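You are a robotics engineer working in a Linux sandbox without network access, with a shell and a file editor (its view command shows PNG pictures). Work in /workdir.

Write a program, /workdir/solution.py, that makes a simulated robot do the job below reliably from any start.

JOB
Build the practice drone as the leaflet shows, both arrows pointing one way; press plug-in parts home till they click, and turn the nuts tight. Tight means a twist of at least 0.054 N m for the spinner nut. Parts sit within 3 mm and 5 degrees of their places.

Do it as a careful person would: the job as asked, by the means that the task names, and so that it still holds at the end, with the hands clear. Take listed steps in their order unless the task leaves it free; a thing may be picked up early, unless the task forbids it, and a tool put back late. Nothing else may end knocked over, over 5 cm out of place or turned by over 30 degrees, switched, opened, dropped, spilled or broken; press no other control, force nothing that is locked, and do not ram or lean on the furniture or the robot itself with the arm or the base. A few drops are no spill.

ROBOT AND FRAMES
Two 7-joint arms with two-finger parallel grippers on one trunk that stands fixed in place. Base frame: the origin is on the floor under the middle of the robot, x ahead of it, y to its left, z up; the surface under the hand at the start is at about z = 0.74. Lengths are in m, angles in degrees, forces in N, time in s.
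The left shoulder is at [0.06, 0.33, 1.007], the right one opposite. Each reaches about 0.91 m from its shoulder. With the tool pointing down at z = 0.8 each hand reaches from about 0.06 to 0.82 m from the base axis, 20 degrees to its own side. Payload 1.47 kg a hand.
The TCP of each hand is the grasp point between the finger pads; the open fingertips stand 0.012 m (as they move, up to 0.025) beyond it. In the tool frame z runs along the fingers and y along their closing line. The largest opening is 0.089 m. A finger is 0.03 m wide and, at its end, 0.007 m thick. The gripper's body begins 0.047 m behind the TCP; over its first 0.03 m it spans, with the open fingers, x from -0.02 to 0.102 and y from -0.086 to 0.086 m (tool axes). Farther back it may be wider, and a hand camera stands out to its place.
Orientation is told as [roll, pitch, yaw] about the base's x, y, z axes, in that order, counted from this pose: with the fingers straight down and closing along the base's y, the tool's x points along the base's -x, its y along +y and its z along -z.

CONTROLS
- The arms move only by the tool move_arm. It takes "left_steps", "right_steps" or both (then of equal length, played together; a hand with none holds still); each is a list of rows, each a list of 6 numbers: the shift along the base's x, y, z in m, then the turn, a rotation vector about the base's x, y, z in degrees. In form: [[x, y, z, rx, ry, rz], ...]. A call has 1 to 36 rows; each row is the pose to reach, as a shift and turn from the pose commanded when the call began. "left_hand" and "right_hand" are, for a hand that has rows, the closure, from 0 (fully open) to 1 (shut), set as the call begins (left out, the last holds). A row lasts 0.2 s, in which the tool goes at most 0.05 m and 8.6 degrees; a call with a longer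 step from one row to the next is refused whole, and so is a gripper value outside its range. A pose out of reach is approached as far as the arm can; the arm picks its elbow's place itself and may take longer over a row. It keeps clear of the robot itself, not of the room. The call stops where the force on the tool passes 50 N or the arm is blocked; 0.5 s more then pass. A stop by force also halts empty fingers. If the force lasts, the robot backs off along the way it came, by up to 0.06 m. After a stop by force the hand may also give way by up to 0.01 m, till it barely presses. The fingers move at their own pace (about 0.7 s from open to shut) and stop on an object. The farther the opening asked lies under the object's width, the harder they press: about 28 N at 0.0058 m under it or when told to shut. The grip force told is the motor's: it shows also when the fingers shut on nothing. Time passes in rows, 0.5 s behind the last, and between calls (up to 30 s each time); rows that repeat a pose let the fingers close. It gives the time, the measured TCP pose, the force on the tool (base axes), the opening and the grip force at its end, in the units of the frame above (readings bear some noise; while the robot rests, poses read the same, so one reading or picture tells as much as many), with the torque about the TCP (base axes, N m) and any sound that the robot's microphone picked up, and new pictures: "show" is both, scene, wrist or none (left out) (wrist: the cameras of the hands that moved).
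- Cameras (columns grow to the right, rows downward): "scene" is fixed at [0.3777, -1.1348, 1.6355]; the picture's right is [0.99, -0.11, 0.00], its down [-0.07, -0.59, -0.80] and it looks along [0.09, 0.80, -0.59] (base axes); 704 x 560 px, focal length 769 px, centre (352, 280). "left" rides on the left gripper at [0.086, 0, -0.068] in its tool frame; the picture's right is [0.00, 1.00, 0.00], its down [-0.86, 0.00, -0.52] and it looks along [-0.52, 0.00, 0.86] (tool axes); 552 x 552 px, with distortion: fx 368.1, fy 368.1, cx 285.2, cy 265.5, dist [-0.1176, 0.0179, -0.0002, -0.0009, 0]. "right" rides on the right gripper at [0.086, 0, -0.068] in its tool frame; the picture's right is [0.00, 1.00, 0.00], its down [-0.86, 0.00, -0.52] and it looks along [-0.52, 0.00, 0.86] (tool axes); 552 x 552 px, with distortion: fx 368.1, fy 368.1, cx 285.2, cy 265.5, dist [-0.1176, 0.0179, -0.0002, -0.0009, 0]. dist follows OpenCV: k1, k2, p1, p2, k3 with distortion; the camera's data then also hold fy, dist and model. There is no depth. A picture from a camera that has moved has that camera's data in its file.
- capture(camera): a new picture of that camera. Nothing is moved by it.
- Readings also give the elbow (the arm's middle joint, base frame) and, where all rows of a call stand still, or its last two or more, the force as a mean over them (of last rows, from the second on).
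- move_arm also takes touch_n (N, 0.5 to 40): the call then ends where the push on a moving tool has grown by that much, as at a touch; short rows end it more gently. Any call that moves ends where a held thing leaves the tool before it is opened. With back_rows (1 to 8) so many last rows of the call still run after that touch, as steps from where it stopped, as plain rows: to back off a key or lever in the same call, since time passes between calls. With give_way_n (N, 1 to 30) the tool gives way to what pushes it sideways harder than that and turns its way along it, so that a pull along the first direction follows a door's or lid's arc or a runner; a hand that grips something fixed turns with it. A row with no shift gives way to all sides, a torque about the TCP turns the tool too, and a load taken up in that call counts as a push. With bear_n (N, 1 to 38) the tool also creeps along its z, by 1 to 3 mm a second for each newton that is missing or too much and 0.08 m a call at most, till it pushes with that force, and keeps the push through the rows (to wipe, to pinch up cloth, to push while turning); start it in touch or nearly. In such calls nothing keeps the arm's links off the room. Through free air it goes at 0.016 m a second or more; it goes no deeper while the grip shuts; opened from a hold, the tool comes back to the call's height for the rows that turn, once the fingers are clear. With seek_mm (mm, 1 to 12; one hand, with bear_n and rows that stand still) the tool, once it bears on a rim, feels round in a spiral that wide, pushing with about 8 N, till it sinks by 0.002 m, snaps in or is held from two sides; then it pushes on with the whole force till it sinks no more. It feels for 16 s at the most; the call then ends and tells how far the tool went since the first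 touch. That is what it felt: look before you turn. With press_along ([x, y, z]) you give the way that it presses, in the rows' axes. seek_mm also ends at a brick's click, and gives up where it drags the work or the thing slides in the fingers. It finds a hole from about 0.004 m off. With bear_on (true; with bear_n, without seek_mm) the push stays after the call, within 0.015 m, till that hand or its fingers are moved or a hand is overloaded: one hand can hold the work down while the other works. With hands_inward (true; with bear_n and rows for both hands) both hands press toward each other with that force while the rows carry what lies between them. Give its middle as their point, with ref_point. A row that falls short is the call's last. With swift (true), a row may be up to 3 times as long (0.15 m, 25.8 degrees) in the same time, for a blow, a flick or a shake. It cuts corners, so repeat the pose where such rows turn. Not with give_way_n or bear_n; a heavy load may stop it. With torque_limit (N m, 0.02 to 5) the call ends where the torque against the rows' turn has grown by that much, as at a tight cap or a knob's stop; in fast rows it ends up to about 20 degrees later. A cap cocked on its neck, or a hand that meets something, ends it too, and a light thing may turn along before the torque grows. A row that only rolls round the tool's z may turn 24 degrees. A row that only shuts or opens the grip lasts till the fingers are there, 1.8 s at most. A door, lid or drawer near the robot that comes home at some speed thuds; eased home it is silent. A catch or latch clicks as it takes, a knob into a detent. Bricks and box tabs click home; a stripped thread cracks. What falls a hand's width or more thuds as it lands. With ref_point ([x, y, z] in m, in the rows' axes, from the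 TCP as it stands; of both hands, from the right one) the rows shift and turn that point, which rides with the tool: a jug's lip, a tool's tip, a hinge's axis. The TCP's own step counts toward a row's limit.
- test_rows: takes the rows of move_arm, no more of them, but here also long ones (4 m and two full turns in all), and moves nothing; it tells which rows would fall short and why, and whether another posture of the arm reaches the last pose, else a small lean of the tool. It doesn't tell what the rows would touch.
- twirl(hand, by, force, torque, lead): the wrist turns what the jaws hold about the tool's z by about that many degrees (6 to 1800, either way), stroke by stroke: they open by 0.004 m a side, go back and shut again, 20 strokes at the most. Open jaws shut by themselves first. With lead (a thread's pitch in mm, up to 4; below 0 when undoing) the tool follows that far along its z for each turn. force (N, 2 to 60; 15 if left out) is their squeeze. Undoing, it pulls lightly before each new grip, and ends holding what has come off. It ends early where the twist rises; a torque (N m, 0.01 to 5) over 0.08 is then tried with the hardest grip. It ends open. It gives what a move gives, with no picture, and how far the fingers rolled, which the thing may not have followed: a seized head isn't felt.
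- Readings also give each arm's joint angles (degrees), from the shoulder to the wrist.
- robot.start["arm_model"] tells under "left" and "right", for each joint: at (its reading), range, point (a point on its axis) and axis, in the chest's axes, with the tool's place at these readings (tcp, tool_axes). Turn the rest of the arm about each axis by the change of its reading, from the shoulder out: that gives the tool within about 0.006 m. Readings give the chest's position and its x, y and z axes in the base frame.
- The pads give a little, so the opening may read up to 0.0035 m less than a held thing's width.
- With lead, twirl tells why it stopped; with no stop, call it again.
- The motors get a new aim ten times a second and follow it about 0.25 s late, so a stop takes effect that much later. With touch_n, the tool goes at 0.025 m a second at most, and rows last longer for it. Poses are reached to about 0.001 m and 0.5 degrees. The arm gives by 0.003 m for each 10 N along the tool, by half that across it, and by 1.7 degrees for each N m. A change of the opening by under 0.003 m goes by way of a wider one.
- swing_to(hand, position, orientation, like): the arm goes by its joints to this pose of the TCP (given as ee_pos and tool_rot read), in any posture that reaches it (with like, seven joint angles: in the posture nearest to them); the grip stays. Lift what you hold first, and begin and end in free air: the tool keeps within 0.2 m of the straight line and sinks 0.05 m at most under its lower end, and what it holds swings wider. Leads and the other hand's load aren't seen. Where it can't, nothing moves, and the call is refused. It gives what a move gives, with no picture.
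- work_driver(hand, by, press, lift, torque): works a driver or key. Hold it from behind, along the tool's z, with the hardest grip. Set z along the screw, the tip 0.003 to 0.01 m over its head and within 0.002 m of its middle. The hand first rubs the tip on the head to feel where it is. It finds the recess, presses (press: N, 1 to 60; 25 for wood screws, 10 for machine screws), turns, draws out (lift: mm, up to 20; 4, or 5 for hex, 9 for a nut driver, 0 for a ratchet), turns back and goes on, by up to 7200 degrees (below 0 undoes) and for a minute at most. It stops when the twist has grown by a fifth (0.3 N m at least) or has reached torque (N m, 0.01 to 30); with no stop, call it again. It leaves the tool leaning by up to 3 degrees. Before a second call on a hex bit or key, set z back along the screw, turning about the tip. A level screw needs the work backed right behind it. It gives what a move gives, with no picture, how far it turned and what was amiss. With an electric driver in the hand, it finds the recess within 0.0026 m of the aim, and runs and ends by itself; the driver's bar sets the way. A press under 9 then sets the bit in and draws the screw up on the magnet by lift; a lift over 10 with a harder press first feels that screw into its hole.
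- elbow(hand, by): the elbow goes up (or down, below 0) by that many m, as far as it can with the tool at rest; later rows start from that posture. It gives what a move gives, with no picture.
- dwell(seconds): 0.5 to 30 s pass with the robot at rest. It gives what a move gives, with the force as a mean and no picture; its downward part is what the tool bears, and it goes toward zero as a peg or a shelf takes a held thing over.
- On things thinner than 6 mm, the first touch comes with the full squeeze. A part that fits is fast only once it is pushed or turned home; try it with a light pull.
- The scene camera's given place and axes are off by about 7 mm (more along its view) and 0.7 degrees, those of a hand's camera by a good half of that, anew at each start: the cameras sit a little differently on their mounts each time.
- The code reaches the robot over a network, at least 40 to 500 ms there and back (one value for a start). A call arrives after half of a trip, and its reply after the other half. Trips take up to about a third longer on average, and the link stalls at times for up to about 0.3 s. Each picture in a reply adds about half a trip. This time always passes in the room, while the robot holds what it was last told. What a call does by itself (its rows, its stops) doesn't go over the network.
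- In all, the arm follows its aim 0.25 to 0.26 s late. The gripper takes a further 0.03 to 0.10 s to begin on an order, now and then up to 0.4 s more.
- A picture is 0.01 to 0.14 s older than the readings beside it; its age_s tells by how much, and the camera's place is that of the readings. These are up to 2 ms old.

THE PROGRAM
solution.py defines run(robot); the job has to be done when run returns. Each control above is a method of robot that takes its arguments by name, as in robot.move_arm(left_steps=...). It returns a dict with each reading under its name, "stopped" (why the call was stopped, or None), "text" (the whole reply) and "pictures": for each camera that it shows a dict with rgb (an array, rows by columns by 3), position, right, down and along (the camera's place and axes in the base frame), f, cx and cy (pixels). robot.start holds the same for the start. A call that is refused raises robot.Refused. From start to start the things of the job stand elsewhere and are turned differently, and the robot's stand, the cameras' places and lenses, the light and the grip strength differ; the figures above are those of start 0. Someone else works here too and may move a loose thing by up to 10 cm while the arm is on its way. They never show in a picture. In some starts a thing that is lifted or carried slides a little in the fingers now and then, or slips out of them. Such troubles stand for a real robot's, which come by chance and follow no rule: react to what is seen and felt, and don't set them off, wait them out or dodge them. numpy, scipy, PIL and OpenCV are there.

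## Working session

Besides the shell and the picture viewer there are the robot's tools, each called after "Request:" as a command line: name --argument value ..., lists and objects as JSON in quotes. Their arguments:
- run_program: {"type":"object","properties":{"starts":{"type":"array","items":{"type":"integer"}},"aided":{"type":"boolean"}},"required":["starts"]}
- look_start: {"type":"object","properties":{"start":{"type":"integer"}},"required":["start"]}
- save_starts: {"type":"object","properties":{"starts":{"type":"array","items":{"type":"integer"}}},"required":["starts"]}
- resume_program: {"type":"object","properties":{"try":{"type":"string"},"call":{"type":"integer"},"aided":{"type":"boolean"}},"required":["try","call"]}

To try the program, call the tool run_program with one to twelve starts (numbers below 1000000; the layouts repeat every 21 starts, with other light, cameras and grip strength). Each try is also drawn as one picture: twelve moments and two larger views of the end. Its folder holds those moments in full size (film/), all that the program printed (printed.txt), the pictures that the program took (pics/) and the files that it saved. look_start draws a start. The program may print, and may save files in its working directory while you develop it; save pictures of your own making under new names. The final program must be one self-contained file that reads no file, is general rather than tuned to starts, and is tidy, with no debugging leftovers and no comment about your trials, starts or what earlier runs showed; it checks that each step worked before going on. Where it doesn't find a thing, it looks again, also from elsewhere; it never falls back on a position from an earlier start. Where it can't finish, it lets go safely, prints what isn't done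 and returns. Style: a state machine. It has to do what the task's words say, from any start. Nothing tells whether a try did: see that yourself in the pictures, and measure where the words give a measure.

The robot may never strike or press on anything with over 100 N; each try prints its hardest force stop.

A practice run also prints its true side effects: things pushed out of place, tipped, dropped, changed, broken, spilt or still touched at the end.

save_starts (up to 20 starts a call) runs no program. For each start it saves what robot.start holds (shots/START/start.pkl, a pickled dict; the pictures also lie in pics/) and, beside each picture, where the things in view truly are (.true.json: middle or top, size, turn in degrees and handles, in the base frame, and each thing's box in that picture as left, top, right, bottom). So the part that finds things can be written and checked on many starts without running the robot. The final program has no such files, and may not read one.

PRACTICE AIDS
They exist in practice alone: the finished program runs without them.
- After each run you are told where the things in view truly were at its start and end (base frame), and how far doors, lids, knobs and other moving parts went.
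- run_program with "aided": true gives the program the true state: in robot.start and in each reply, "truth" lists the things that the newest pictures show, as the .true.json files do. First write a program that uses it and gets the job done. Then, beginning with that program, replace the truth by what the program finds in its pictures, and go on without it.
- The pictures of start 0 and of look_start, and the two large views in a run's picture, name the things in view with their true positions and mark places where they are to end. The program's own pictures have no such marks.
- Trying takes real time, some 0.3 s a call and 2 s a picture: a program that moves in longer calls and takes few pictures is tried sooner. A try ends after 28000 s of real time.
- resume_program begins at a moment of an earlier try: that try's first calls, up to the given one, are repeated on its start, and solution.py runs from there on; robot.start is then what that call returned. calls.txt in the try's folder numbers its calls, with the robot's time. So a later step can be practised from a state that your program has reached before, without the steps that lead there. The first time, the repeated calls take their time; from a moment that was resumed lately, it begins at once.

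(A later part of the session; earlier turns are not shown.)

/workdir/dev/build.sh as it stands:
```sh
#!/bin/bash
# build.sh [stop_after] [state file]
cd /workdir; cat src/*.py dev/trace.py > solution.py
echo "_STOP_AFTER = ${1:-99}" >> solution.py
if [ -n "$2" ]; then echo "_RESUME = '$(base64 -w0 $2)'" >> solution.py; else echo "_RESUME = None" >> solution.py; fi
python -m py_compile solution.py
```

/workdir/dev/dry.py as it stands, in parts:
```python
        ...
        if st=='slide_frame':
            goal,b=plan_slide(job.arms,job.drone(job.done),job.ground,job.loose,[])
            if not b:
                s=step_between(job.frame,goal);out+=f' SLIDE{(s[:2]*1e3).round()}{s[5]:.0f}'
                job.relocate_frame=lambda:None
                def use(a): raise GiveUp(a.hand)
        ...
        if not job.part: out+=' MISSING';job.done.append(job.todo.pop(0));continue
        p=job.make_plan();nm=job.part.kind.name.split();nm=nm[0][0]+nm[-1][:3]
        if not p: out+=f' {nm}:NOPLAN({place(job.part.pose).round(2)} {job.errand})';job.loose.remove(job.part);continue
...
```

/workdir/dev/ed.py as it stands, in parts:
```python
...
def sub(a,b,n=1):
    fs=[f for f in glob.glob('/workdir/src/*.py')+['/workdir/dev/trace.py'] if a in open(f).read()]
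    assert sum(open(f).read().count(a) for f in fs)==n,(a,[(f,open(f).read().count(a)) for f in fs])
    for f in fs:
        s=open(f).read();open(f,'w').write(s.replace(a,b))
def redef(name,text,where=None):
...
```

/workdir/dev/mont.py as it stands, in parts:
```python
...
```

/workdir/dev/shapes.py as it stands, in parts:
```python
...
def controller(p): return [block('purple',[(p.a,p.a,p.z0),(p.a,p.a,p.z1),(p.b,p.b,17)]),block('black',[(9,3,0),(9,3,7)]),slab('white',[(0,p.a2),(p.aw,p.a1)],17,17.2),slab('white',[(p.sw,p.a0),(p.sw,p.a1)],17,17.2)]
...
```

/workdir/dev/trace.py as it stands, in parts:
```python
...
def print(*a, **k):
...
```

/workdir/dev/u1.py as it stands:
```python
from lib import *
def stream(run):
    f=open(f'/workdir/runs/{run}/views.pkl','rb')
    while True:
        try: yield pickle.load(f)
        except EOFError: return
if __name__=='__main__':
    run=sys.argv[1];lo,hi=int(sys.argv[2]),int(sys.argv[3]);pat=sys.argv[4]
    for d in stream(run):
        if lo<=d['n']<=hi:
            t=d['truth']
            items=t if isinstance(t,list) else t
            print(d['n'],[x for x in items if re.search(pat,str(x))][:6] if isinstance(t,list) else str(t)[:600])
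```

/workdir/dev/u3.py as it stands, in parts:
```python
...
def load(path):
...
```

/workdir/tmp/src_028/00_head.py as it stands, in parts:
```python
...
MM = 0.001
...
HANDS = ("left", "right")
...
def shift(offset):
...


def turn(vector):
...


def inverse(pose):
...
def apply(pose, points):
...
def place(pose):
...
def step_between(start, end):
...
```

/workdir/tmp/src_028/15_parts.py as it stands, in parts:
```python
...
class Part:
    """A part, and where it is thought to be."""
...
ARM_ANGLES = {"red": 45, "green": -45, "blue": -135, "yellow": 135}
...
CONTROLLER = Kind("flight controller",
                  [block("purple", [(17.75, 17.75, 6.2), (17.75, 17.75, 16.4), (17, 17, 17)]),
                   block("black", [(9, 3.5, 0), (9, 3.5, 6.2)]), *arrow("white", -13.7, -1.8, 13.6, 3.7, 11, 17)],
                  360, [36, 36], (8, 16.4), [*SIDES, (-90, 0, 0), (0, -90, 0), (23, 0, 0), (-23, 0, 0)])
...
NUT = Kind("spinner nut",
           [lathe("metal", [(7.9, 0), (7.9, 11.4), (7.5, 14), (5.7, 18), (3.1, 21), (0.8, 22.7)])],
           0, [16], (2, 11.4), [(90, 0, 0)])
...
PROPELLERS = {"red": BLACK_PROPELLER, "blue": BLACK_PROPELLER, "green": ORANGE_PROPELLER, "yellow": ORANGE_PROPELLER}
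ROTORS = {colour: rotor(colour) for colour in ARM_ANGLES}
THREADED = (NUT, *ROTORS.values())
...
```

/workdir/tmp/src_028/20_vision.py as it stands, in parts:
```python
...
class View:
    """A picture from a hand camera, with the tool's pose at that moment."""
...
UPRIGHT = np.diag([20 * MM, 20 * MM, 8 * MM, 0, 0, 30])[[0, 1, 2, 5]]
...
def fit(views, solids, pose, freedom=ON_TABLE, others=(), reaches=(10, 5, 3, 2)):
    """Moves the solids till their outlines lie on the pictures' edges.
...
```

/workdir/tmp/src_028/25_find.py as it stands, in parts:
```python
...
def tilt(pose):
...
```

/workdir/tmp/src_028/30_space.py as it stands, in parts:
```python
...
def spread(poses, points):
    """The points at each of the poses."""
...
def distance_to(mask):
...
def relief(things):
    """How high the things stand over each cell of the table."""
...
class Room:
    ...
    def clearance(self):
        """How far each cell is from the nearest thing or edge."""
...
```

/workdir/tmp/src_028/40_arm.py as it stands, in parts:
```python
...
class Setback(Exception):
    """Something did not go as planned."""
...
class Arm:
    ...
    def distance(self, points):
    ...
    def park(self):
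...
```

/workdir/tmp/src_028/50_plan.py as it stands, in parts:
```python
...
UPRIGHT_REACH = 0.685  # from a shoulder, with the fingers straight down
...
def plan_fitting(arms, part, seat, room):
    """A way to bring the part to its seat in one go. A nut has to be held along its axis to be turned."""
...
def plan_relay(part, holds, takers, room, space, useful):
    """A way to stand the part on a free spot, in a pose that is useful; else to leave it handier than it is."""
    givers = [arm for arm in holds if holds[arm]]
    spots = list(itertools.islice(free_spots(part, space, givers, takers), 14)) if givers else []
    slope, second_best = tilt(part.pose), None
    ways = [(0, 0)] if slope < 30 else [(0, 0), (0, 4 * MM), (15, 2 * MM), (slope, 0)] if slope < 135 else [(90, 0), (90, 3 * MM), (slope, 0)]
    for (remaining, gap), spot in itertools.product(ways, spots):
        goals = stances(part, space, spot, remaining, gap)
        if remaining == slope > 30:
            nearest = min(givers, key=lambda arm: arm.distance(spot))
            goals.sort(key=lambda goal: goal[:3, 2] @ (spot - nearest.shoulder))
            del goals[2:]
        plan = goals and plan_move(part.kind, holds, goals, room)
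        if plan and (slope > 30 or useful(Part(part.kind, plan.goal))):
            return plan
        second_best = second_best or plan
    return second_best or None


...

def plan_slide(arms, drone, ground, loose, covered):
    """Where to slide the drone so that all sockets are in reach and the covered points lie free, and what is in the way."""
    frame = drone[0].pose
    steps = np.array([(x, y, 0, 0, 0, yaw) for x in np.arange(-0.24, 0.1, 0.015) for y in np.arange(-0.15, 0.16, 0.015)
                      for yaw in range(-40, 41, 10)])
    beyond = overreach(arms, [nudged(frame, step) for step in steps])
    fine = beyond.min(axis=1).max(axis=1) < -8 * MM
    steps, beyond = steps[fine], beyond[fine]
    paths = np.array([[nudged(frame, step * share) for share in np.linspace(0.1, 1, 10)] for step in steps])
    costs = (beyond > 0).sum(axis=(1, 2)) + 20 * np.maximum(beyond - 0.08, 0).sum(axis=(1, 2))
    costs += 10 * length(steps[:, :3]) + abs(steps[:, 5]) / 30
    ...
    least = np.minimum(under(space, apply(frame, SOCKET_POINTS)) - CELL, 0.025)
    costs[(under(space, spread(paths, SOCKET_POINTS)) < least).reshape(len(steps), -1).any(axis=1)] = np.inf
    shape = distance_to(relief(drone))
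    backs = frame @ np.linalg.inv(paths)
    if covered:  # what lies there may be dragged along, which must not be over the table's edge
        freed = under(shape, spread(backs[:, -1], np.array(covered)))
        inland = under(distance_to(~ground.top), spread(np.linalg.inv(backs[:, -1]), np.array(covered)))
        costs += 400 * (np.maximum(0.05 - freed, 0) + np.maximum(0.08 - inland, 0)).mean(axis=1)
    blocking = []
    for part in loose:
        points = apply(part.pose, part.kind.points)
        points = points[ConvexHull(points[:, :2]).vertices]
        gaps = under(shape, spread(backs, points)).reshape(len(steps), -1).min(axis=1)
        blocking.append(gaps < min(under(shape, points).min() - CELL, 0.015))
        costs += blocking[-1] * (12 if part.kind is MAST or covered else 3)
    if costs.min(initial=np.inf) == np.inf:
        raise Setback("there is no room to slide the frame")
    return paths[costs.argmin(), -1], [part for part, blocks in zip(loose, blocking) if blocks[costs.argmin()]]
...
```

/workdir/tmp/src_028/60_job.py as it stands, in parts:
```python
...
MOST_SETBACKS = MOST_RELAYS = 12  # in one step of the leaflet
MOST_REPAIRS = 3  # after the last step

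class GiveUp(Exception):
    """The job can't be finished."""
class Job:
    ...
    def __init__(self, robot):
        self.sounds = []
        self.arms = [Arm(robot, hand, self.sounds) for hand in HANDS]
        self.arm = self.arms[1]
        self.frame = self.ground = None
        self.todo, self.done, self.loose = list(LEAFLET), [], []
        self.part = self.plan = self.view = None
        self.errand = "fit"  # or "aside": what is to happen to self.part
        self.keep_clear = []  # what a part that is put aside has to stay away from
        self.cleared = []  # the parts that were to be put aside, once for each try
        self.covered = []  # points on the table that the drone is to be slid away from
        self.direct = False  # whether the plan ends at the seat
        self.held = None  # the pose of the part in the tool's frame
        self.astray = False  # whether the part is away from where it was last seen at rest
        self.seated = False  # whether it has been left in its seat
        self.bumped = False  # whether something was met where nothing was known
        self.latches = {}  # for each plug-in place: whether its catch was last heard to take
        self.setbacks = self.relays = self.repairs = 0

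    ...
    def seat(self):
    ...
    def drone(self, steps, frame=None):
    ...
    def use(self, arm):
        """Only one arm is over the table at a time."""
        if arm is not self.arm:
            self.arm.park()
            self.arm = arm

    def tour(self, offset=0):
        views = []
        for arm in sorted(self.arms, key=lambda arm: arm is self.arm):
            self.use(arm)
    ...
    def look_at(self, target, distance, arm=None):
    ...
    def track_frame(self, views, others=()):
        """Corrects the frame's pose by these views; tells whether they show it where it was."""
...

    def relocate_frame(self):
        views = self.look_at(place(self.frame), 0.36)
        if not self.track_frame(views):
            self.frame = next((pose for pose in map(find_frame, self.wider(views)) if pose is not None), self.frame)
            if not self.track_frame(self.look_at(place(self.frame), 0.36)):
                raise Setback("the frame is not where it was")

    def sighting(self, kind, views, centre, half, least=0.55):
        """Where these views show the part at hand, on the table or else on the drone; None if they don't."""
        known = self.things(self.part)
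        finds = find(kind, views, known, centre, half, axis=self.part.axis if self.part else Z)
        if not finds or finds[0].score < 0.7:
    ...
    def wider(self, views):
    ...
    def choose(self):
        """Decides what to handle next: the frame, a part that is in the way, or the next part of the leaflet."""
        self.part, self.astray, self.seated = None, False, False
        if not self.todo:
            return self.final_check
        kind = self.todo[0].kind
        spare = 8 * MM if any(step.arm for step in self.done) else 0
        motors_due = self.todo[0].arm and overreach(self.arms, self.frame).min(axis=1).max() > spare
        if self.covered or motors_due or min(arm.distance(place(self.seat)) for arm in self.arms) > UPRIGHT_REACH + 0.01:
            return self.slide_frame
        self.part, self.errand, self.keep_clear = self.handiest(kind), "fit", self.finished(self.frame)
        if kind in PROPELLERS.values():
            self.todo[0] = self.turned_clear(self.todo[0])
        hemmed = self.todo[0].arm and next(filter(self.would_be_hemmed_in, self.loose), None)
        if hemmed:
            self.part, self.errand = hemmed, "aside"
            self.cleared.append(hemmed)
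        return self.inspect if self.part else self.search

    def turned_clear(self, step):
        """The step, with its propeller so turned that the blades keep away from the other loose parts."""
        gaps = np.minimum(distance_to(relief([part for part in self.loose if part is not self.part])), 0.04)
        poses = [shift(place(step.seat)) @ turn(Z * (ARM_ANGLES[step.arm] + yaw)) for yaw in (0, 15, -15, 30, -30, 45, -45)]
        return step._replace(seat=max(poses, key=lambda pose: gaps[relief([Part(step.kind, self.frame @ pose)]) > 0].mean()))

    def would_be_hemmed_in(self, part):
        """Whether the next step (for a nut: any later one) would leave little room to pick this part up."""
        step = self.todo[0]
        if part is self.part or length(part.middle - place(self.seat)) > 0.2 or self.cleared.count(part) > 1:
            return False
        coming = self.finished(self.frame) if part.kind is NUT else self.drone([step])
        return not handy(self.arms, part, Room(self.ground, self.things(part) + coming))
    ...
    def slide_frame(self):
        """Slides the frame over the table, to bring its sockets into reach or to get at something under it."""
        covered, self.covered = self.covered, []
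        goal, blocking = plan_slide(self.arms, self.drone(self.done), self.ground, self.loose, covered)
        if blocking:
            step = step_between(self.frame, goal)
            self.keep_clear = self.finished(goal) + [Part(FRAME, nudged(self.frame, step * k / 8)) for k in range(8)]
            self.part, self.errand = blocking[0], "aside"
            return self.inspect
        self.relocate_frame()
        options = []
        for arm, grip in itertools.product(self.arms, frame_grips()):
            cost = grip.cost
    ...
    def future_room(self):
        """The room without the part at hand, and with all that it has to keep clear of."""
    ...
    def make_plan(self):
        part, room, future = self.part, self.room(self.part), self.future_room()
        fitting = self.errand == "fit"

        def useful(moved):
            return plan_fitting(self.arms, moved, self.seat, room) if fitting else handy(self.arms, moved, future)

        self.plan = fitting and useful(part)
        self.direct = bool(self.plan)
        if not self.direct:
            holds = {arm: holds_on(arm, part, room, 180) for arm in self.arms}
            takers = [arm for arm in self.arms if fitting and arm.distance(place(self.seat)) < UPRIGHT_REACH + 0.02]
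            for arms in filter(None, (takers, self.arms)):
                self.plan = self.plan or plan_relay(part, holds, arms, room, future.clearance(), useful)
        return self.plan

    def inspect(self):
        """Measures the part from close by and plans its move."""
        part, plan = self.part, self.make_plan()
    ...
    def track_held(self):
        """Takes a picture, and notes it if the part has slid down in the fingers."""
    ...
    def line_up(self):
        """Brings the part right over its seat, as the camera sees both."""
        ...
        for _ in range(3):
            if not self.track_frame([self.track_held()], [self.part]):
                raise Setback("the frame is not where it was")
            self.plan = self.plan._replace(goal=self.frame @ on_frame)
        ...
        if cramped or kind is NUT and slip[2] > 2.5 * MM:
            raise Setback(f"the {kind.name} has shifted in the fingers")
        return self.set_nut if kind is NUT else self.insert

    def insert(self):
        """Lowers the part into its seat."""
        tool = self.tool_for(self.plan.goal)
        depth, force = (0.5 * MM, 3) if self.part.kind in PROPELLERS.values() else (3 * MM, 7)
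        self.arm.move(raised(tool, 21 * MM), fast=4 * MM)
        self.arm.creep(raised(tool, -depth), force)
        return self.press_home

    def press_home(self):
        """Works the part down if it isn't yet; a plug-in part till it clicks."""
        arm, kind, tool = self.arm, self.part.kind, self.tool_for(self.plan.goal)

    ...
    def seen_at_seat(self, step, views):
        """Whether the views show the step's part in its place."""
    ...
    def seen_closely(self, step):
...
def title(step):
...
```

```bash
cd /workdir/dev && cat > /tmp/e1.py <<'EOF'
import sys; sys.path.insert(0,'/workdir/dev')
from ed import *
redef('turned_clear','''
    def turned_clear(self, step):
        """The step, with its propeller so turned that it can be set on and keeps away from the other loose parts."""
        gaps = np.minimum(distance_to(relief([part for part in self.loose if part is not self.part])), 0.04)
        room, options = self.room(self.part), []
        for yaw in sorted(range(-75, 91, 15), key=abs):
            pose = shift(place(step.seat)) @ turn(Z * (ARM_ANGLES[step.arm] - yaw))
            plan = self.part and plan_fitting(self.arms, self.part, self.frame @ pose, room)
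            gap = gaps[relief([Part(step.kind, self.frame @ pose)]) > 0].mean()
            options.append(((max(plan.cost, 30) if plan else 200) + 60 * (abs(yaw) > 45) - round(2000 * gap, 1), pose))
        return step._replace(seat=min(options, key=lambda option: option[0])[1])
''')
sub('''def plan_slide(arms, drone, ground, loose, covered):
    """Where to slide the drone so that all sockets are in reach and the covered points lie free, and what is in the way."""
''','''def plan_slide(arms, drone, ground, loose, covered, distant):
    """Where to slide the drone so that all sockets are in reach, and what is in the way.

    covered: points on the table that are to lie free. distant: pairs of an arm and a seat that is to come nearer to it.
    """
''')
sub('''    blocking = []
    for part in loose:''','''    for arm, seat in distant:
        wanted = min(arm.distance(apply(frame, seat)), UPRIGHT_REACH) - 0.04
        costs += 300 * np.maximum(arm.distance(spread(paths[:, -1], seat[None])[:, 0]) - wanted, 0)
    blocking = []
    for part in loose:''')
sub('''        self.direct = False  # whether''','''        self.distant = []  # arms, each with a seat that the drone is to be slid toward them for
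        self.direct = False  # whether''')
sub('''        if self.covered or motors_due or min(arm.distance(place(self.seat)) for arm in self.arms) > UPRIGHT_REACH + 0.01:
''','''        far = min(arm.distance(place(self.seat)) for arm in self.arms) > UPRIGHT_REACH + 0.01
        if self.covered or self.distant or motors_due or far:
''')
sub('''        covered, self.covered = self.covered, []
        goal, blocking = plan_slide(self.arms, self.drone(self.done), self.ground, self.loose, covered)
''','''        covered, distant, self.covered, self.distant = self.covered, self.distant, [], []
        goal, blocking = plan_slide(self.arms, self.drone(self.done), self.ground, self.loose, covered, distant)
''')
sub('''                self.plan = self.plan or plan_relay(part, holds, arms, room, future.clearance(), useful)
''','''                self.plan = self.plan or plan_relay(part, holds, arms, room, future.clearance(), useful)
            if fitting and self.plan and self.relays and tilt(part.pose) < 30 and not useful(Part(part.kind, self.plan.goal)):
                self.distant = [(self.plan.arm, place(self.todo[0].seat))]
                raise Setback(f"the {part.kind.name} can't be brought to its seat from where it is")
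''')
EOF
python /tmp/e1.py; cat ../src/25_find.py | sed -n 1,110p
```

```text
# ---------------------------------------------------------------- finding things

SUPPORTS = np.array([0, 8, 16]) * MM  # the table, a holder, the propeller rack
FLOORS = np.array([22, 46]) * MM  # added to these, they give the heights at which a part may lie on the drone


def disc(radius):
    return cv2.getStructuringElement(cv2.MORPH_ELLIPSE, (2 * int(max(1, radius)) + 1,) * 2)


def silhouettes(view, things):
    mask = np.zeros(view.rgb.shape[:2], np.uint8)
    for thing in things:
        for solid in thing.solids:
            pixels = np.clip(view.project(apply(thing.pose, solid.points)), -3000, 3000)
            cv2.fillConvexPoly(mask, cv2.convexHull(pixels.astype(np.int32)), 1)
    return mask


def evidence(view, colour, known, on_top=False):
    """1 where the picture has that colour, -1 where it has not, 0 where it shows something known.

    With on_top the colour also counts in front of known things that look different.
    """
    scale = view.focal[0] / (place(view.camera)[2] - TABLE)
    mask, value = view.mask(colour), view.image.max(axis=2)
    red, green, blue = cv2.split(cv2.GaussianBlur(np.log(view.image + 1), (0, 0), 1))
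    if colour == "metal":  # a small patch, bluer than a holder or less blue than the table
        tint, window = blue - red, np.ones((int(26 * MM * scale) | 1,) * 2, np.uint8)
        mask = (cv2.morphologyEx(tint, cv2.MORPH_TOPHAT, window) > 0.035) & (tint < 0.2)
        mask |= (cv2.morphologyEx(np.minimum(tint, 0.5), cv2.MORPH_BLACKHAT, window) > 0.1) & (tint < 0.38)
        mask &= (value > 45) & (tint > -0.03) & (abs(green - red - 0.6 * tint) < 0.05)
    elif colour == "white":  # a small patch, or with dark stripes close by, unlike a holder
        mask = cv2.morphologyEx(mask, cv2.MORPH_CLOSE, disc(2.5 * MM * scale))
        stripes = mask * np.float32(cv2.morphologyEx(value, cv2.MORPH_BLACKHAT, disc(2.5 * MM * scale)) > 30)
        plain = np.uint8(cv2.blur(stripes, (int(18 * MM * scale),) * 2) < 0.2)
        pale = cv2.morphologyEx(view.mask("grey"), cv2.MORPH_CLOSE, disc(2.5 * MM * scale))
        rims = [rim for layer in (mask, pale) for rim in cv2.findContours(layer, cv2.RETR_LIST, cv2.CHAIN_APPROX_SIMPLE)[0]
                if max(cv2.boundingRect(rim)[2:]) < 0.11 * scale and cv2.contourArea(rim, True) < 0 and view.holds(rim, 1).all()]
        mask &= cv2.distanceTransform(plain, cv2.DIST_L2, 3) < 24 * MM * scale
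        for rim in rims:
            cv2.fillPoly(mask, [rim], 1)
    elif colour == "black":
        mask = (mask > 0) & (value < 90)
    mask = cv2.morphologyEx(mask.astype(np.uint8), cv2.MORPH_OPEN, disc(1.5 * MM * scale))
    alike = {"metal": ("metal", "grey"), "white": ("white", "grey")}.get(colour, (colour,))
    mimics = [Seen([solid for solid in thing.solids if solid.colour in alike or not on_top], thing.pose) for thing in known]
    present, absent = (np.float32(view.clear > cv2.dilate(silhouettes(view, things), disc(2))) for things in (mimics, known))
    return np.where(mask, present, -absent)


def level_grid(centre, half, cell):
    xs, ys = (np.arange(-n, n + 1) * cell for n in np.ceil(np.ones(2) * half / cell))
    return centre + np.stack(np.meshgrid(xs, ys, [0]), axis=-1)[:, :, 0]


def levelled(view, image, grid):
    """The image as it falls on the grid; 0 outside the picture."""
    pixels = view.project(grid)
    return (sample(image, pixels).T * view.holds(pixels).T).T


def stencil(kind, attitude, sight, cell):
    """The part seen from sight, cast on the level of its middle: positive on its colour, negative around."""
    pose = attitude @ shift(-kind.middle)
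    eye = apply(inverse(pose), sight)
    size = 2 * int(np.ceil((kind.radius + 12 * MM) / cell)) + 1
    drawing, fine = np.zeros((4 * size,) * 2, np.uint8), cell / 4
    for solid in kind.solids:
        if solid.colour == kind.colour or not kind.solids[0].hides(eye, solid.middle[None])[0]:
            points = apply(pose, solid.points)
            cast = sight[:2] + (points - sight)[:, :2] * sight[2] / (sight[2] - points[:, 2:])
            cv2.fillConvexPoly(drawing, cv2.convexHull(np.int32(cast / fine + 2 * size)), 1 + (solid.colour != kind.colour))
    inside = drawing == 1
    around = cv2.distanceTransform(np.uint8(~inside), cv2.DIST_L2, 3) < 6 * MM / fine
    around &= ~inside if kind.colour in HUES else drawing == 0
    weights = inside / max(inside.sum(), 1) - around / max(around.sum(), 1)
    return 8 * cv2.resize(np.float32(weights), (size, size), interpolation=cv2.INTER_AREA)


def likeness(kind, attitude, layers, cell):
    """For each cell, how well the part so turned explains the layers: (line of sight, levelled evidence)."""
    hits, seen = 0, 0.1
    for sight, image in layers:
        weights = stencil(kind, attitude, sight, cell)
        hits = hits + cv2.filter2D(image, -1, weights, borderType=cv2.BORDER_CONSTANT)
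        seen = seen + cv2.filter2D(np.float32(image != 0), -1, abs(weights), borderType=cv2.BORDER_CONSTANT)
    return hits / np.maximum(seen, 0.7 * len(layers))


def attitudes(kind, rest):
    period = kind.period if tilt(rest) < 1 else 360
    count = max(6, int(np.radians(period) * kind.radius / (9 * MM))) if period else 1
    return [turn(Z * yaw) @ moved_to(rest, 0) for yaw in np.arange(count) * period / count]


def showing(views, point, known=()):
    """The views that show the point, the nearest first."""
    def shows(view):
        pixel = view.project(point)
        return view.holds(pixel, 10) and view.clear[int(pixel[1]), int(pixel[0])] and not hidden(view, point[None], known)[0]

    return sorted(filter(shows, views), key=lambda view: length(place(view.camera) - point))


def tilt(pose):
    return angle_between(pose[:3, 2], Z)


def likely_spots(kind, proofs, centre, half, supports):
```

```bash
cd /workdir && cat dev/y1.py | head -40; cat dev/lib.py | head -20; grep -n "^##" runs/028_start73/trace.txt | cut -c1-150 | tail -16
```

```text
from u1 import *
from u3 import load,_NAMES
S={}
for run in sorted(glob.glob('/workdir/runs/02[78]_*'))[int(sys.argv[1])::2]:
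    ns={};st=None
    for l in open(run+'/trace.txt'):
        m=re.match(r'(\w+) \[(.*)\]',l)
        if m: st,kind=m[1],m[2]
        m=re.match(r"  (\d+) .*wrist",l)
        if m and st=='line_up' and re.search('nut|prop',kind): ns[int(m[1])]=kind
    job=load(sorted(glob.glob(run+'/state_*'))[0])
    for d in stream(run[14:]):
        if d['n'] not in ns: continue
        s=d['state'];job.frame=s['frame'];job.done=[Step(_NAMES[n],a,b) for n,a,b in s['done']];arm=s['todo'][0][2]
        p=dict(d['pic']);p['rgb']=cv2.imdecode(p['rgb'],1);v=View(p,job.arms[HANDS.index(d['hand'])].lens,d['opening'])
        held=Part(_NAMES[ns[d['n']]],v.tool@s['held'])
        for step in job.done:
            if step.arm==arm:
                f=fit([v],step.kind.solids,job.frame@step.seat,UPRIGHT/8,[held,*job.drone([o for o in job.done if o is not step])],(5,3,2))
                S.setdefault((held.kind.name[-4:],step.kind.name[-5:]),[]).append((round(f.score,2),f.count,run[-9:-7]+'_'+run[-2:],d['n']))
for k in S: print(k,len(S[k]),[(float(a),*b) for a,*b in sorted(S[k])[:5]],np.median([x[0] for x in S[k]]))
import glob,os,sys,pickle,time,types
sys.path.insert(0,'/workdir/dev')
exec(''.join(open(f).read() for f in sorted(glob.glob('/workdir/src/*.py'))))
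from mont import mont
np.set_printoptions(suppress=True,linewidth=220)
def old(files,lenses):
    out=[]
    for f in files:
        d=pickle.load(open(f,'rb'));p=d['pic'];r=d['read']
        h=d.get('hand') or ('left' if np.linalg.norm(p['position']-r['left_ee_pos'])<0.13 else 'right')
        v=View(p,lenses[h],r[h+'_grip_width']);v.hand=h;v.name=f;v.truth=r.get('truth');out.append(v)
    return out
def draw(v,solids,pose,others=(),size=380,reach=3,pad=15):
    e=match_edges(v,solids,pose,reach,others);uv=v.project(apply(pose,e.points))
    al=np.clip(v.project(apply(pose,corners(solids))),0,552)
    c=(al.min(0)+al.max(0))/2;r=(al.max(0)-al.min(0)).max()/2+pad;k=size/2/r
    im=cv2.warpAffine(np.clip(v.rgb*v.lens.gain*1.2,0,255).astype(np.uint8)[:,:,::-1].copy(),np.array([[k,0,size/2-k*c[0]],[0,k,size/2-k*c[1]]]),(size,size),flags=cv2.INTER_CUBIC)
    m=np.full(len(uv),9.);m[e.found]=abs(misses(e,pose))
    for q,mm in zip(uv,m): cv2.circle(im,tuple(int(x) for x in np.round(((q-c)*k+size/2))),1,(0,255,0) if mm<1.1 else (0,0,255),-1)
    return im
578:## Fitted: blue motor on the blue arm
604:## Trying again: the yellow motor has slipped out
700:## Fitted: yellow motor on the yellow arm
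768:## Fitted: antenna mast
839:## Fitted: black propeller on the red arm
900:## Fitted: black propeller on the blue arm
956:## Fitted: orange propeller on the green arm
1015:## Fitted: orange propeller on the yellow arm
1089:## Fitted: spinner nut on the red arm
1166:## Fitted: spinner nut on the green arm
1298:## Fitted: spinner nut on the blue arm
1405:## Trying again: the nut has left its shaft
1582:## Trying again: the nut has left its shaft
1654:## Trying again: the spot is not free
1658:## Stopped: there is no place to put the spinner nut down. Not done: spinner nut on the yellow arm.
1664:## done 15/16 sim 2630.4 real 2176
```

```bash
cd /workdir/dev && cat > /tmp/e2.py <<'EOF'
import sys; sys.path.insert(0,'/workdir/dev')
from ed import *
redef('relocate_frame','''
    def relocate_frame(self):
        """Looks where the frame is now. Returns the views that show it."""
        views = self.look_at(place(self.frame), 0.36)
        if not self.track_frame(views):
            self.frame = next((pose for pose in map(find_frame, self.wider(views)) if pose is not None), self.frame)
            views = self.look_at(place(self.frame), 0.36)
            if not self.track_frame(views):
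                raise Setback("the frame is not where it was")
        return views
''')
sub('''            if not self.track_frame([self.track_held()], [self.part]):
''','''            view = self.track_held()
            if not self.track_frame([view], [self.part]):
''')
sub('''            raise Setback(f"the {kind.name} has shifted in the fingers")
        return self.set_nut if kind is NUT else self.insert
''','''            raise Setback(f"the {kind.name} has shifted in the fingers")
        if self.setbacks < 2 and not all(self.glimpsed(step, view) for step in self.beneath()[:1]):
            raise Setback("the motor is not in sight")
        return self.set_nut if kind is NUT else self.insert

    def beneath(self):
        """The steps done on the arm of the step at hand, the motor first."""
        return [step for step in self.done if step.arm and self.todo and step.arm == self.todo[0].arm]

    def glimpsed(self, step, view):
        """Whether the view shows the step's part past the one that is held."""
        others = [self.part, *self.drone([other for other in self.done if other is not step])]
        return fit([view], step.kind.solids, self.frame @ step.seat, UPRIGHT / 8, others, (5, 3, 2)).score > 0.4
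''')
sub('''        arm.park()
        self.relocate_frame()
        if self.seated:
            return self.check if part.kind in PROPELLERS.values() else self.regrip
        if self.bumped:
''','''        arm.park()
        views = self.relocate_frame()
        if self.seated:
            return self.check if part.kind in PROPELLERS.values() else self.regrip
        if self.reopen(self.beneath(), views) or self.bumped:
''')
redef('final_check','''
    def reopen(self, steps, views):
        """Puts those of the steps back on the list whose parts have left their places. Tells whether there are any."""
        gone = [step for step in steps if not self.seen_at_seat(step, views) and not self.seen_closely(step)]
        if not gone:
            return False
        screwed = [step.arm for step in self.done if step.kind in THREADED]
        rotors = [step._replace(kind=ROTORS[step.arm]) for step in gone if step.kind.colour == step.arm in screwed]
        self.done = [step for step in self.done if title(step) not in map(title, gone)]
        self.todo[:0] = rotors + [step for step in gone if all(step.arm != other.arm for other in rotors)]
        for step in gone:
            if step.kind not in (NUT, *PROPELLERS.values()):
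                self.latches.pop(step.arm or step.kind, None)
        self.repairs += 1
        shut_out = any(step.kind is NUT and step.arm == other.arm for step in self.done for other in gone)
        if self.repairs > MOST_REPAIRS or shut_out:
            raise GiveUp("not all parts have stayed in their places")
        return True

    def final_check(self):
        """Looks whether all parts have stayed in their places; the canopy hides the controller."""
        if self.reopen([step for step in self.done if step.kind is not CONTROLLER], self.relocate_frame()):
            return self.choose
        self.arm.park()
        print("The drone is built.")
        return None
''')
sub('MOST_REPAIRS = 3  # after the last step','MOST_REPAIRS = 3  # of steps that had been done')
sub('''    ways = [(0, 0)] if slope < 30 else [(0, 0), (0, 4 * MM), (15, 2 * MM), (slope, 0)] if slope < 135 else [(90, 0), (90, 3 * MM), (slope, 0)]
    for (remaining, gap), spot in itertools.product(ways, spots):
''','''    ways = [(0, 0)] if slope < 30 else [(0, 0), (0, 4 * MM), (15, 2 * MM), (slope, 0)] if slope < 135 else [(90, 0), (90, 3 * MM), (slope, 0)]
    for (remaining, gap), spot in itertools.product([*ways, (ways[-1][0], 2 * MM)], spots):
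''')
EOF
python /tmp/e2.py; cd ..; python dev/names.py; cat > dev/z1.py <<'EOF'
from u1 import *
from u3 import load,_NAMES
run='/workdir/runs/028_start73'
job=load(sorted(glob.glob(run+'/state_*'))[-1])
p=job.choose();job.make_plan();print(job.plan.grip.lean,job.plan.arm.hand)
last=None
for d in stream(run[14:]):
    if d['n']==852: last=d
d=last;s=d['state'];p=dict(d['pic']);p['rgb']=cv2.imdecode(p['rgb'],1);arm=job.arms[HANDS.index(d['hand'])];v=View(p,arm.lens,d['opening'])
part=job.part;part.pose=v.tool@s['held'];print(tilt(part.pose),d['opening'])
holds={arm:[job.plan.grip._replace(pose=inverse(s['held']),width=d['opening'])]}
t=time.time();plan=plan_relay(part,holds,[arm],job.room(part),job.future_room().clearance(),bool);print(plan and (place(plan.goal),tilt(plan.goal)),time.time()-t)
EOF
cd dev; python z1.py; cd ..; python dev/dry.py runs/028_start69/state_0346.pkz runs/028_start69/state_0370.pkz
```

```text
unused globals {'run', 'motor', 'rotor'}
75 left
90.05505436995337 0.0156
(array([ 0.54878185, -0.01154599,  0.74991093]), np.float64(90.05505436995337)) 0.23162174224853516
== runs/028_start69/state_0346.pkz frame [ 0.53 -0.03]: bpro:l10(c29) opro:l opro:l snut:r snut:r snut:r snut:FIT-r10[ 0.73 -0.36]t0 snut:r 5s
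== runs/028_start69/state_0370.pkz frame [ 0.53 -0.03]: bpro:l10(c27) opro:l opro:l snut:r snut:r snut:r snut:FIT-r10[ 0.73 -0.36]t0 snut:r 4s
```

```bash
cd /workdir/dev && python - <<'EOF'
import sys; sys.path.insert(0,'/workdir/dev')
from ed import *
sub('''        rotors = [step._replace(kind=ROTORS[step.arm]) for step in gone if step.kind.colour == step.arm in screwed]
''','''        rotors = [step._replace(kind=ROTORS[step.arm]) for step in gone if step.kind.colour in screwed]
''')
EOF
cat > z2.py <<'EOF'
from u3 import *
job=load('/workdir/runs/028_start69/state_0370.pkz')
job.turned_clear=lambda s:s;job.relays=1
print(job.choose().__name__)
try: job.make_plan()
except Setback as e: print(e,job.distant)
print(job.choose().__name__)
goal,b=plan_slide(job.arms,job.drone(job.done),job.ground,job.loose,[],job.distant);print(step_between(job.frame,goal).round(3),[p.kind.name for p in b])
job.relocate_frame=lambda:None
def use(a): raise GiveUp(a.hand)
job.use=use
try: job.slide_frame()
except Exception as e: print(repr(e))
job.frame=goal;job.choose();p=job.make_plan();print(job.direct,p.cost)
EOF
python z2.py; sed -i 's/job.loose,\[\])/job.loose,[],job.distant)/' dry.py; sed -i "s/^        p=job.make_plan();nm=/        try: p=job.make_plan()\n        except Setback: out+=' STRANDED';continue\n        nm=/" dry.py; cd ..; (python dev/dry.py $(for r in runs/027_* ; do ls $r/state_* | head -1; done) > tmp/d1.txt &  python dev/dry.py $(for r in runs/028_* ; do ls $r/state_* | head -1; done) > tmp/d2.txt; wait); cat tmp/d1.txt tmp/d2.txt | cut -c9-420
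```

```text
inspect
the black propeller can't be brought to its seat from where it is [(<lib.Arm object at 0x7f3bc15f8050>, array([ 0.10606602, -0.10606602,  0.0605    ]))]
slide_frame
[-0.045  0.09   0.     0.     0.    10.   ] []
GiveUp('right')
True 8.995017835883274
027_start45/state_0061.pkz frame [ 0.67 -0.02]: SLIDE[-90.  30.]0(left) fcon:r ccan:r bbat:r rmot:l snut:ASIDE-r[ 0.64 -0.25]t0 gmot:l10 snut:ASIDE-r[ 0.51 -0.21]t0 bmot:l ymot:l amas:r bpro:l bpro:l opro:l10(c32) opro:l snut:FIT-r[ 0.45 -0.22]t0 snut:l snut:r snut:r snut:r 22s
027_start46/state_0061.pkz frame [0.63 0.04]: fcon:r ccan:r bbat:r SLIDE[-90.  15.]-10(left) rmot:l gmot:l bmot:l snut:ASIDE-r[ 0.59 -0.22]t0 ymot:l amas:r bpro:l bpro:l opro:l opro:l snut:r snut:r snut:FIT-r[ 0.49 -0.13]t0 snut:l snut:r 19s
027_start47/state_0061.pkz frame [0.6  0.15]: fcon:l ccan:r bbat:r20(c29) SLIDE[-90. -15.]-10(left) rmot:l snut:ASIDE-l[ 0.55 -0.1 ]t0 gmot:l bmot:r ymot:l amas:l bpro:l bpro:l opro:l opro:l snut:r snut:r snut:l snut:l 16s
027_start48/state_0061.pkz frame [ 0.53 -0.03]: fcon:r ccan:r bbat:r rmot:r gmot:l snut:ASIDE-r[ 0.58 -0.29]t0 snut:ASIDE-r[ 0.58 -0.36]t0 bmot:l10 ymot:l amas:r bpro:l bpro:l10(c28) opro:l opro:l snut:r snut:r snut:r snut:FIT-r10[ 0.73 -0.36]t0 snut:r 18s
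027_start49/state_0061.pkz frame [0.62 0.09]: fcon:l10(c25) ccan:r10 bbat:r20(c30) SLIDE[-60. -15.]0(left) rmot:l snut:ASIDE-r[ 0.6  -0.15]t0 gmot:l snut:ASIDE-l[0.57 0.28]t0 bmot:l ymot:l amas:r bpro:l bpro:l opro:l10(c30) opro:l snut:FIT-r[ 0.56 -0.1 ]t0 snut:l snut:r snut:r snut:l 19s
027_start50/state_0061.pkz frame [0.56 0.1 ]: fcon:r ccan:r bbat:FIT-r20[ 0.71 -0.16]t0 bbat:r SLIDE[-30. -30.]-10(left) rmot:l snut:ASIDE-r[ 0.56 -0.18]t0 gmot:l bmot:l ymot:r amas:r bpro:l bpro:l opro:l opro:l snut:l snut:r snut:r snut:l 17s
027_start52/state_0061.pkz frame [0.58 0.19]: fcon:l ccan:l bbat:l10 rmot:FIT-l37[0.5  0.56]t0 rmot:l gmot:l bmot:l ymot:l MISSING bpro:l bpro:l opro:l opro:l(c25) snut:r snut:l snut:FIT-r[ 0.58 -0.1 ]t0 snut:l snut:FIT-r[ 0.58 -0.1 ]t0 snut:l 15s
027_start54/state_0061.pkz frame [0.54 0.  ]: fcon:r ccan:r bbat:r rmot:l snut:ASIDE-r[ 0.58 -0.22]t0 gmot:r bmot:l ymot:l amas:l bpro:l bpro:l opro:l10(c29) opro:l snut:FIT-r[ 0.37 -0.21]t0 snut:l snut:r snut:r MISSING 18s
028_start55/state_0061.pkz frame [0.54 0.01]: fcon:r10 ccan:r bbat:r SLIDE[-15.  60.]-20(left) rmot:l gmot:l bmot:l ymot:l amas:r bpro:l bpro:l opro:l opro:l snut:r snut:r snut:r snut:FIT-r20[ 0.57 -0.11]t0 snut:l 16s
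028_start56/state_0061.pkz frame [0.49 0.01]: fcon:l ccan:r bbat:r30(c42) snut:ASIDE-l[ 0.49 -0.19]t0 rmot:l gmot:l bmot:l snut:ASIDE-r[ 0.58 -0.23]t0 ymot:l amas:r bpro:l bpro:l opro:l opro:l snut:FIT-r75[ 0.51 -0.53]t15 snut:r snut:r snut:l snut:r 16s
028_start60/state_0061.pkz frame [0.63 0.14]: fcon:r ccan:r bbat:r20(c31) SLIDE[-75. -45.]-10(left) snut:ASIDE-r[ 0.48 -0.12]t0 rmot:l gmot:l bmot:l ymot:l amas:r10 bpro:l bpro:l opro:l opro:l snut:r snut:r snut:l snut:r 16s
028_start61/state_0061.pkz frame [ 0.53 -0.07]: fcon:r ccan:r bbat:r rmot:l gmot:l10 bmot:r ymot:l10 amas:r bpro:l bpro:l10(c29) opro:l10(c29) opro:l snut:r snut:r snut:r snut:r 15s
028_start62/state_0061.pkz frame [0.65 0.11]: fcon:r ccan:r10(c29) bbat:l20(c31) snut:ASIDE-l[0.56 0.41]t0 SLIDE[-75.  30.]-20(left) snut:ASIDE-r[ 0.63 -0.14]t0 snut:ASIDE-r[ 0.69 -0.13]t0 rmot:l gmot:l bmot:l ymot:l amas:r20 bpro:l bpro:l10(c30) opro:l opro:l snut:r snut:r snut:l snut:l 21s
028_start68/state_0061.pkz frame [0.6  0.15]: fcon:l ccan:r bbat:r20(c29) SLIDE[-90. -15.]-10(left) rmot:l snut:ASIDE-l[ 0.55 -0.1 ]t0 gmot:l bmot:r ymot:l amas:l bpro:l bpro:l opro:l opro:l snut:r snut:r snut:r snut:l 17s
028_start69/state_0061.pkz frame [ 0.53 -0.03]: fcon:r ccan:r bbat:r rmot:r gmot:l snut:ASIDE-r[ 0.58 -0.29]t0 snut:ASIDE-r[ 0.58 -0.36]t0 bmot:l10 ymot:l amas:r bpro:l bpro:l10(c29) opro:l opro:l snut:r snut:r snut:r snut:FIT-r10[ 0.73 -0.36]t0 snut:r 17s
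028_start73/state_0061.pkz frame [0.58 0.19]: fcon:l ccan:l bbat:l10 rmot:FIT-l37[0.5  0.56]t0 rmot:l gmot:l bmot:l ymot:l MISSING bpro:l bpro:l opro:l opro:l snut:r snut:l snut:FIT-r[ 0.58 -0.1 ]t0 snut:l snut:FIT-r[ 0.58 -0.1 ]t0 snut:l 15s
```

```bash
cd /workdir/dev && python - <<'EOF'
import sys; sys.path.insert(0,'/workdir/dev')
from ed import *
sub('''            if fitting and self.plan and self.relays and tilt(part.pose) < 30 and not useful(Part(part.kind, self.plan.goal)):
                self.distant = [(self.plan.arm, place(self.todo[0].seat))]
''','''            if fitting and self.plan and self.relays % 2 and tilt(part.pose) < 30 and not useful(Part(part.kind, self.plan.goal)):
                self.distant, self.relays = [(self.plan.arm, place(self.todo[0].seat))], self.relays + 1
''')
EOF
cd ..; dev/build.sh
```

```text
(no output)
```

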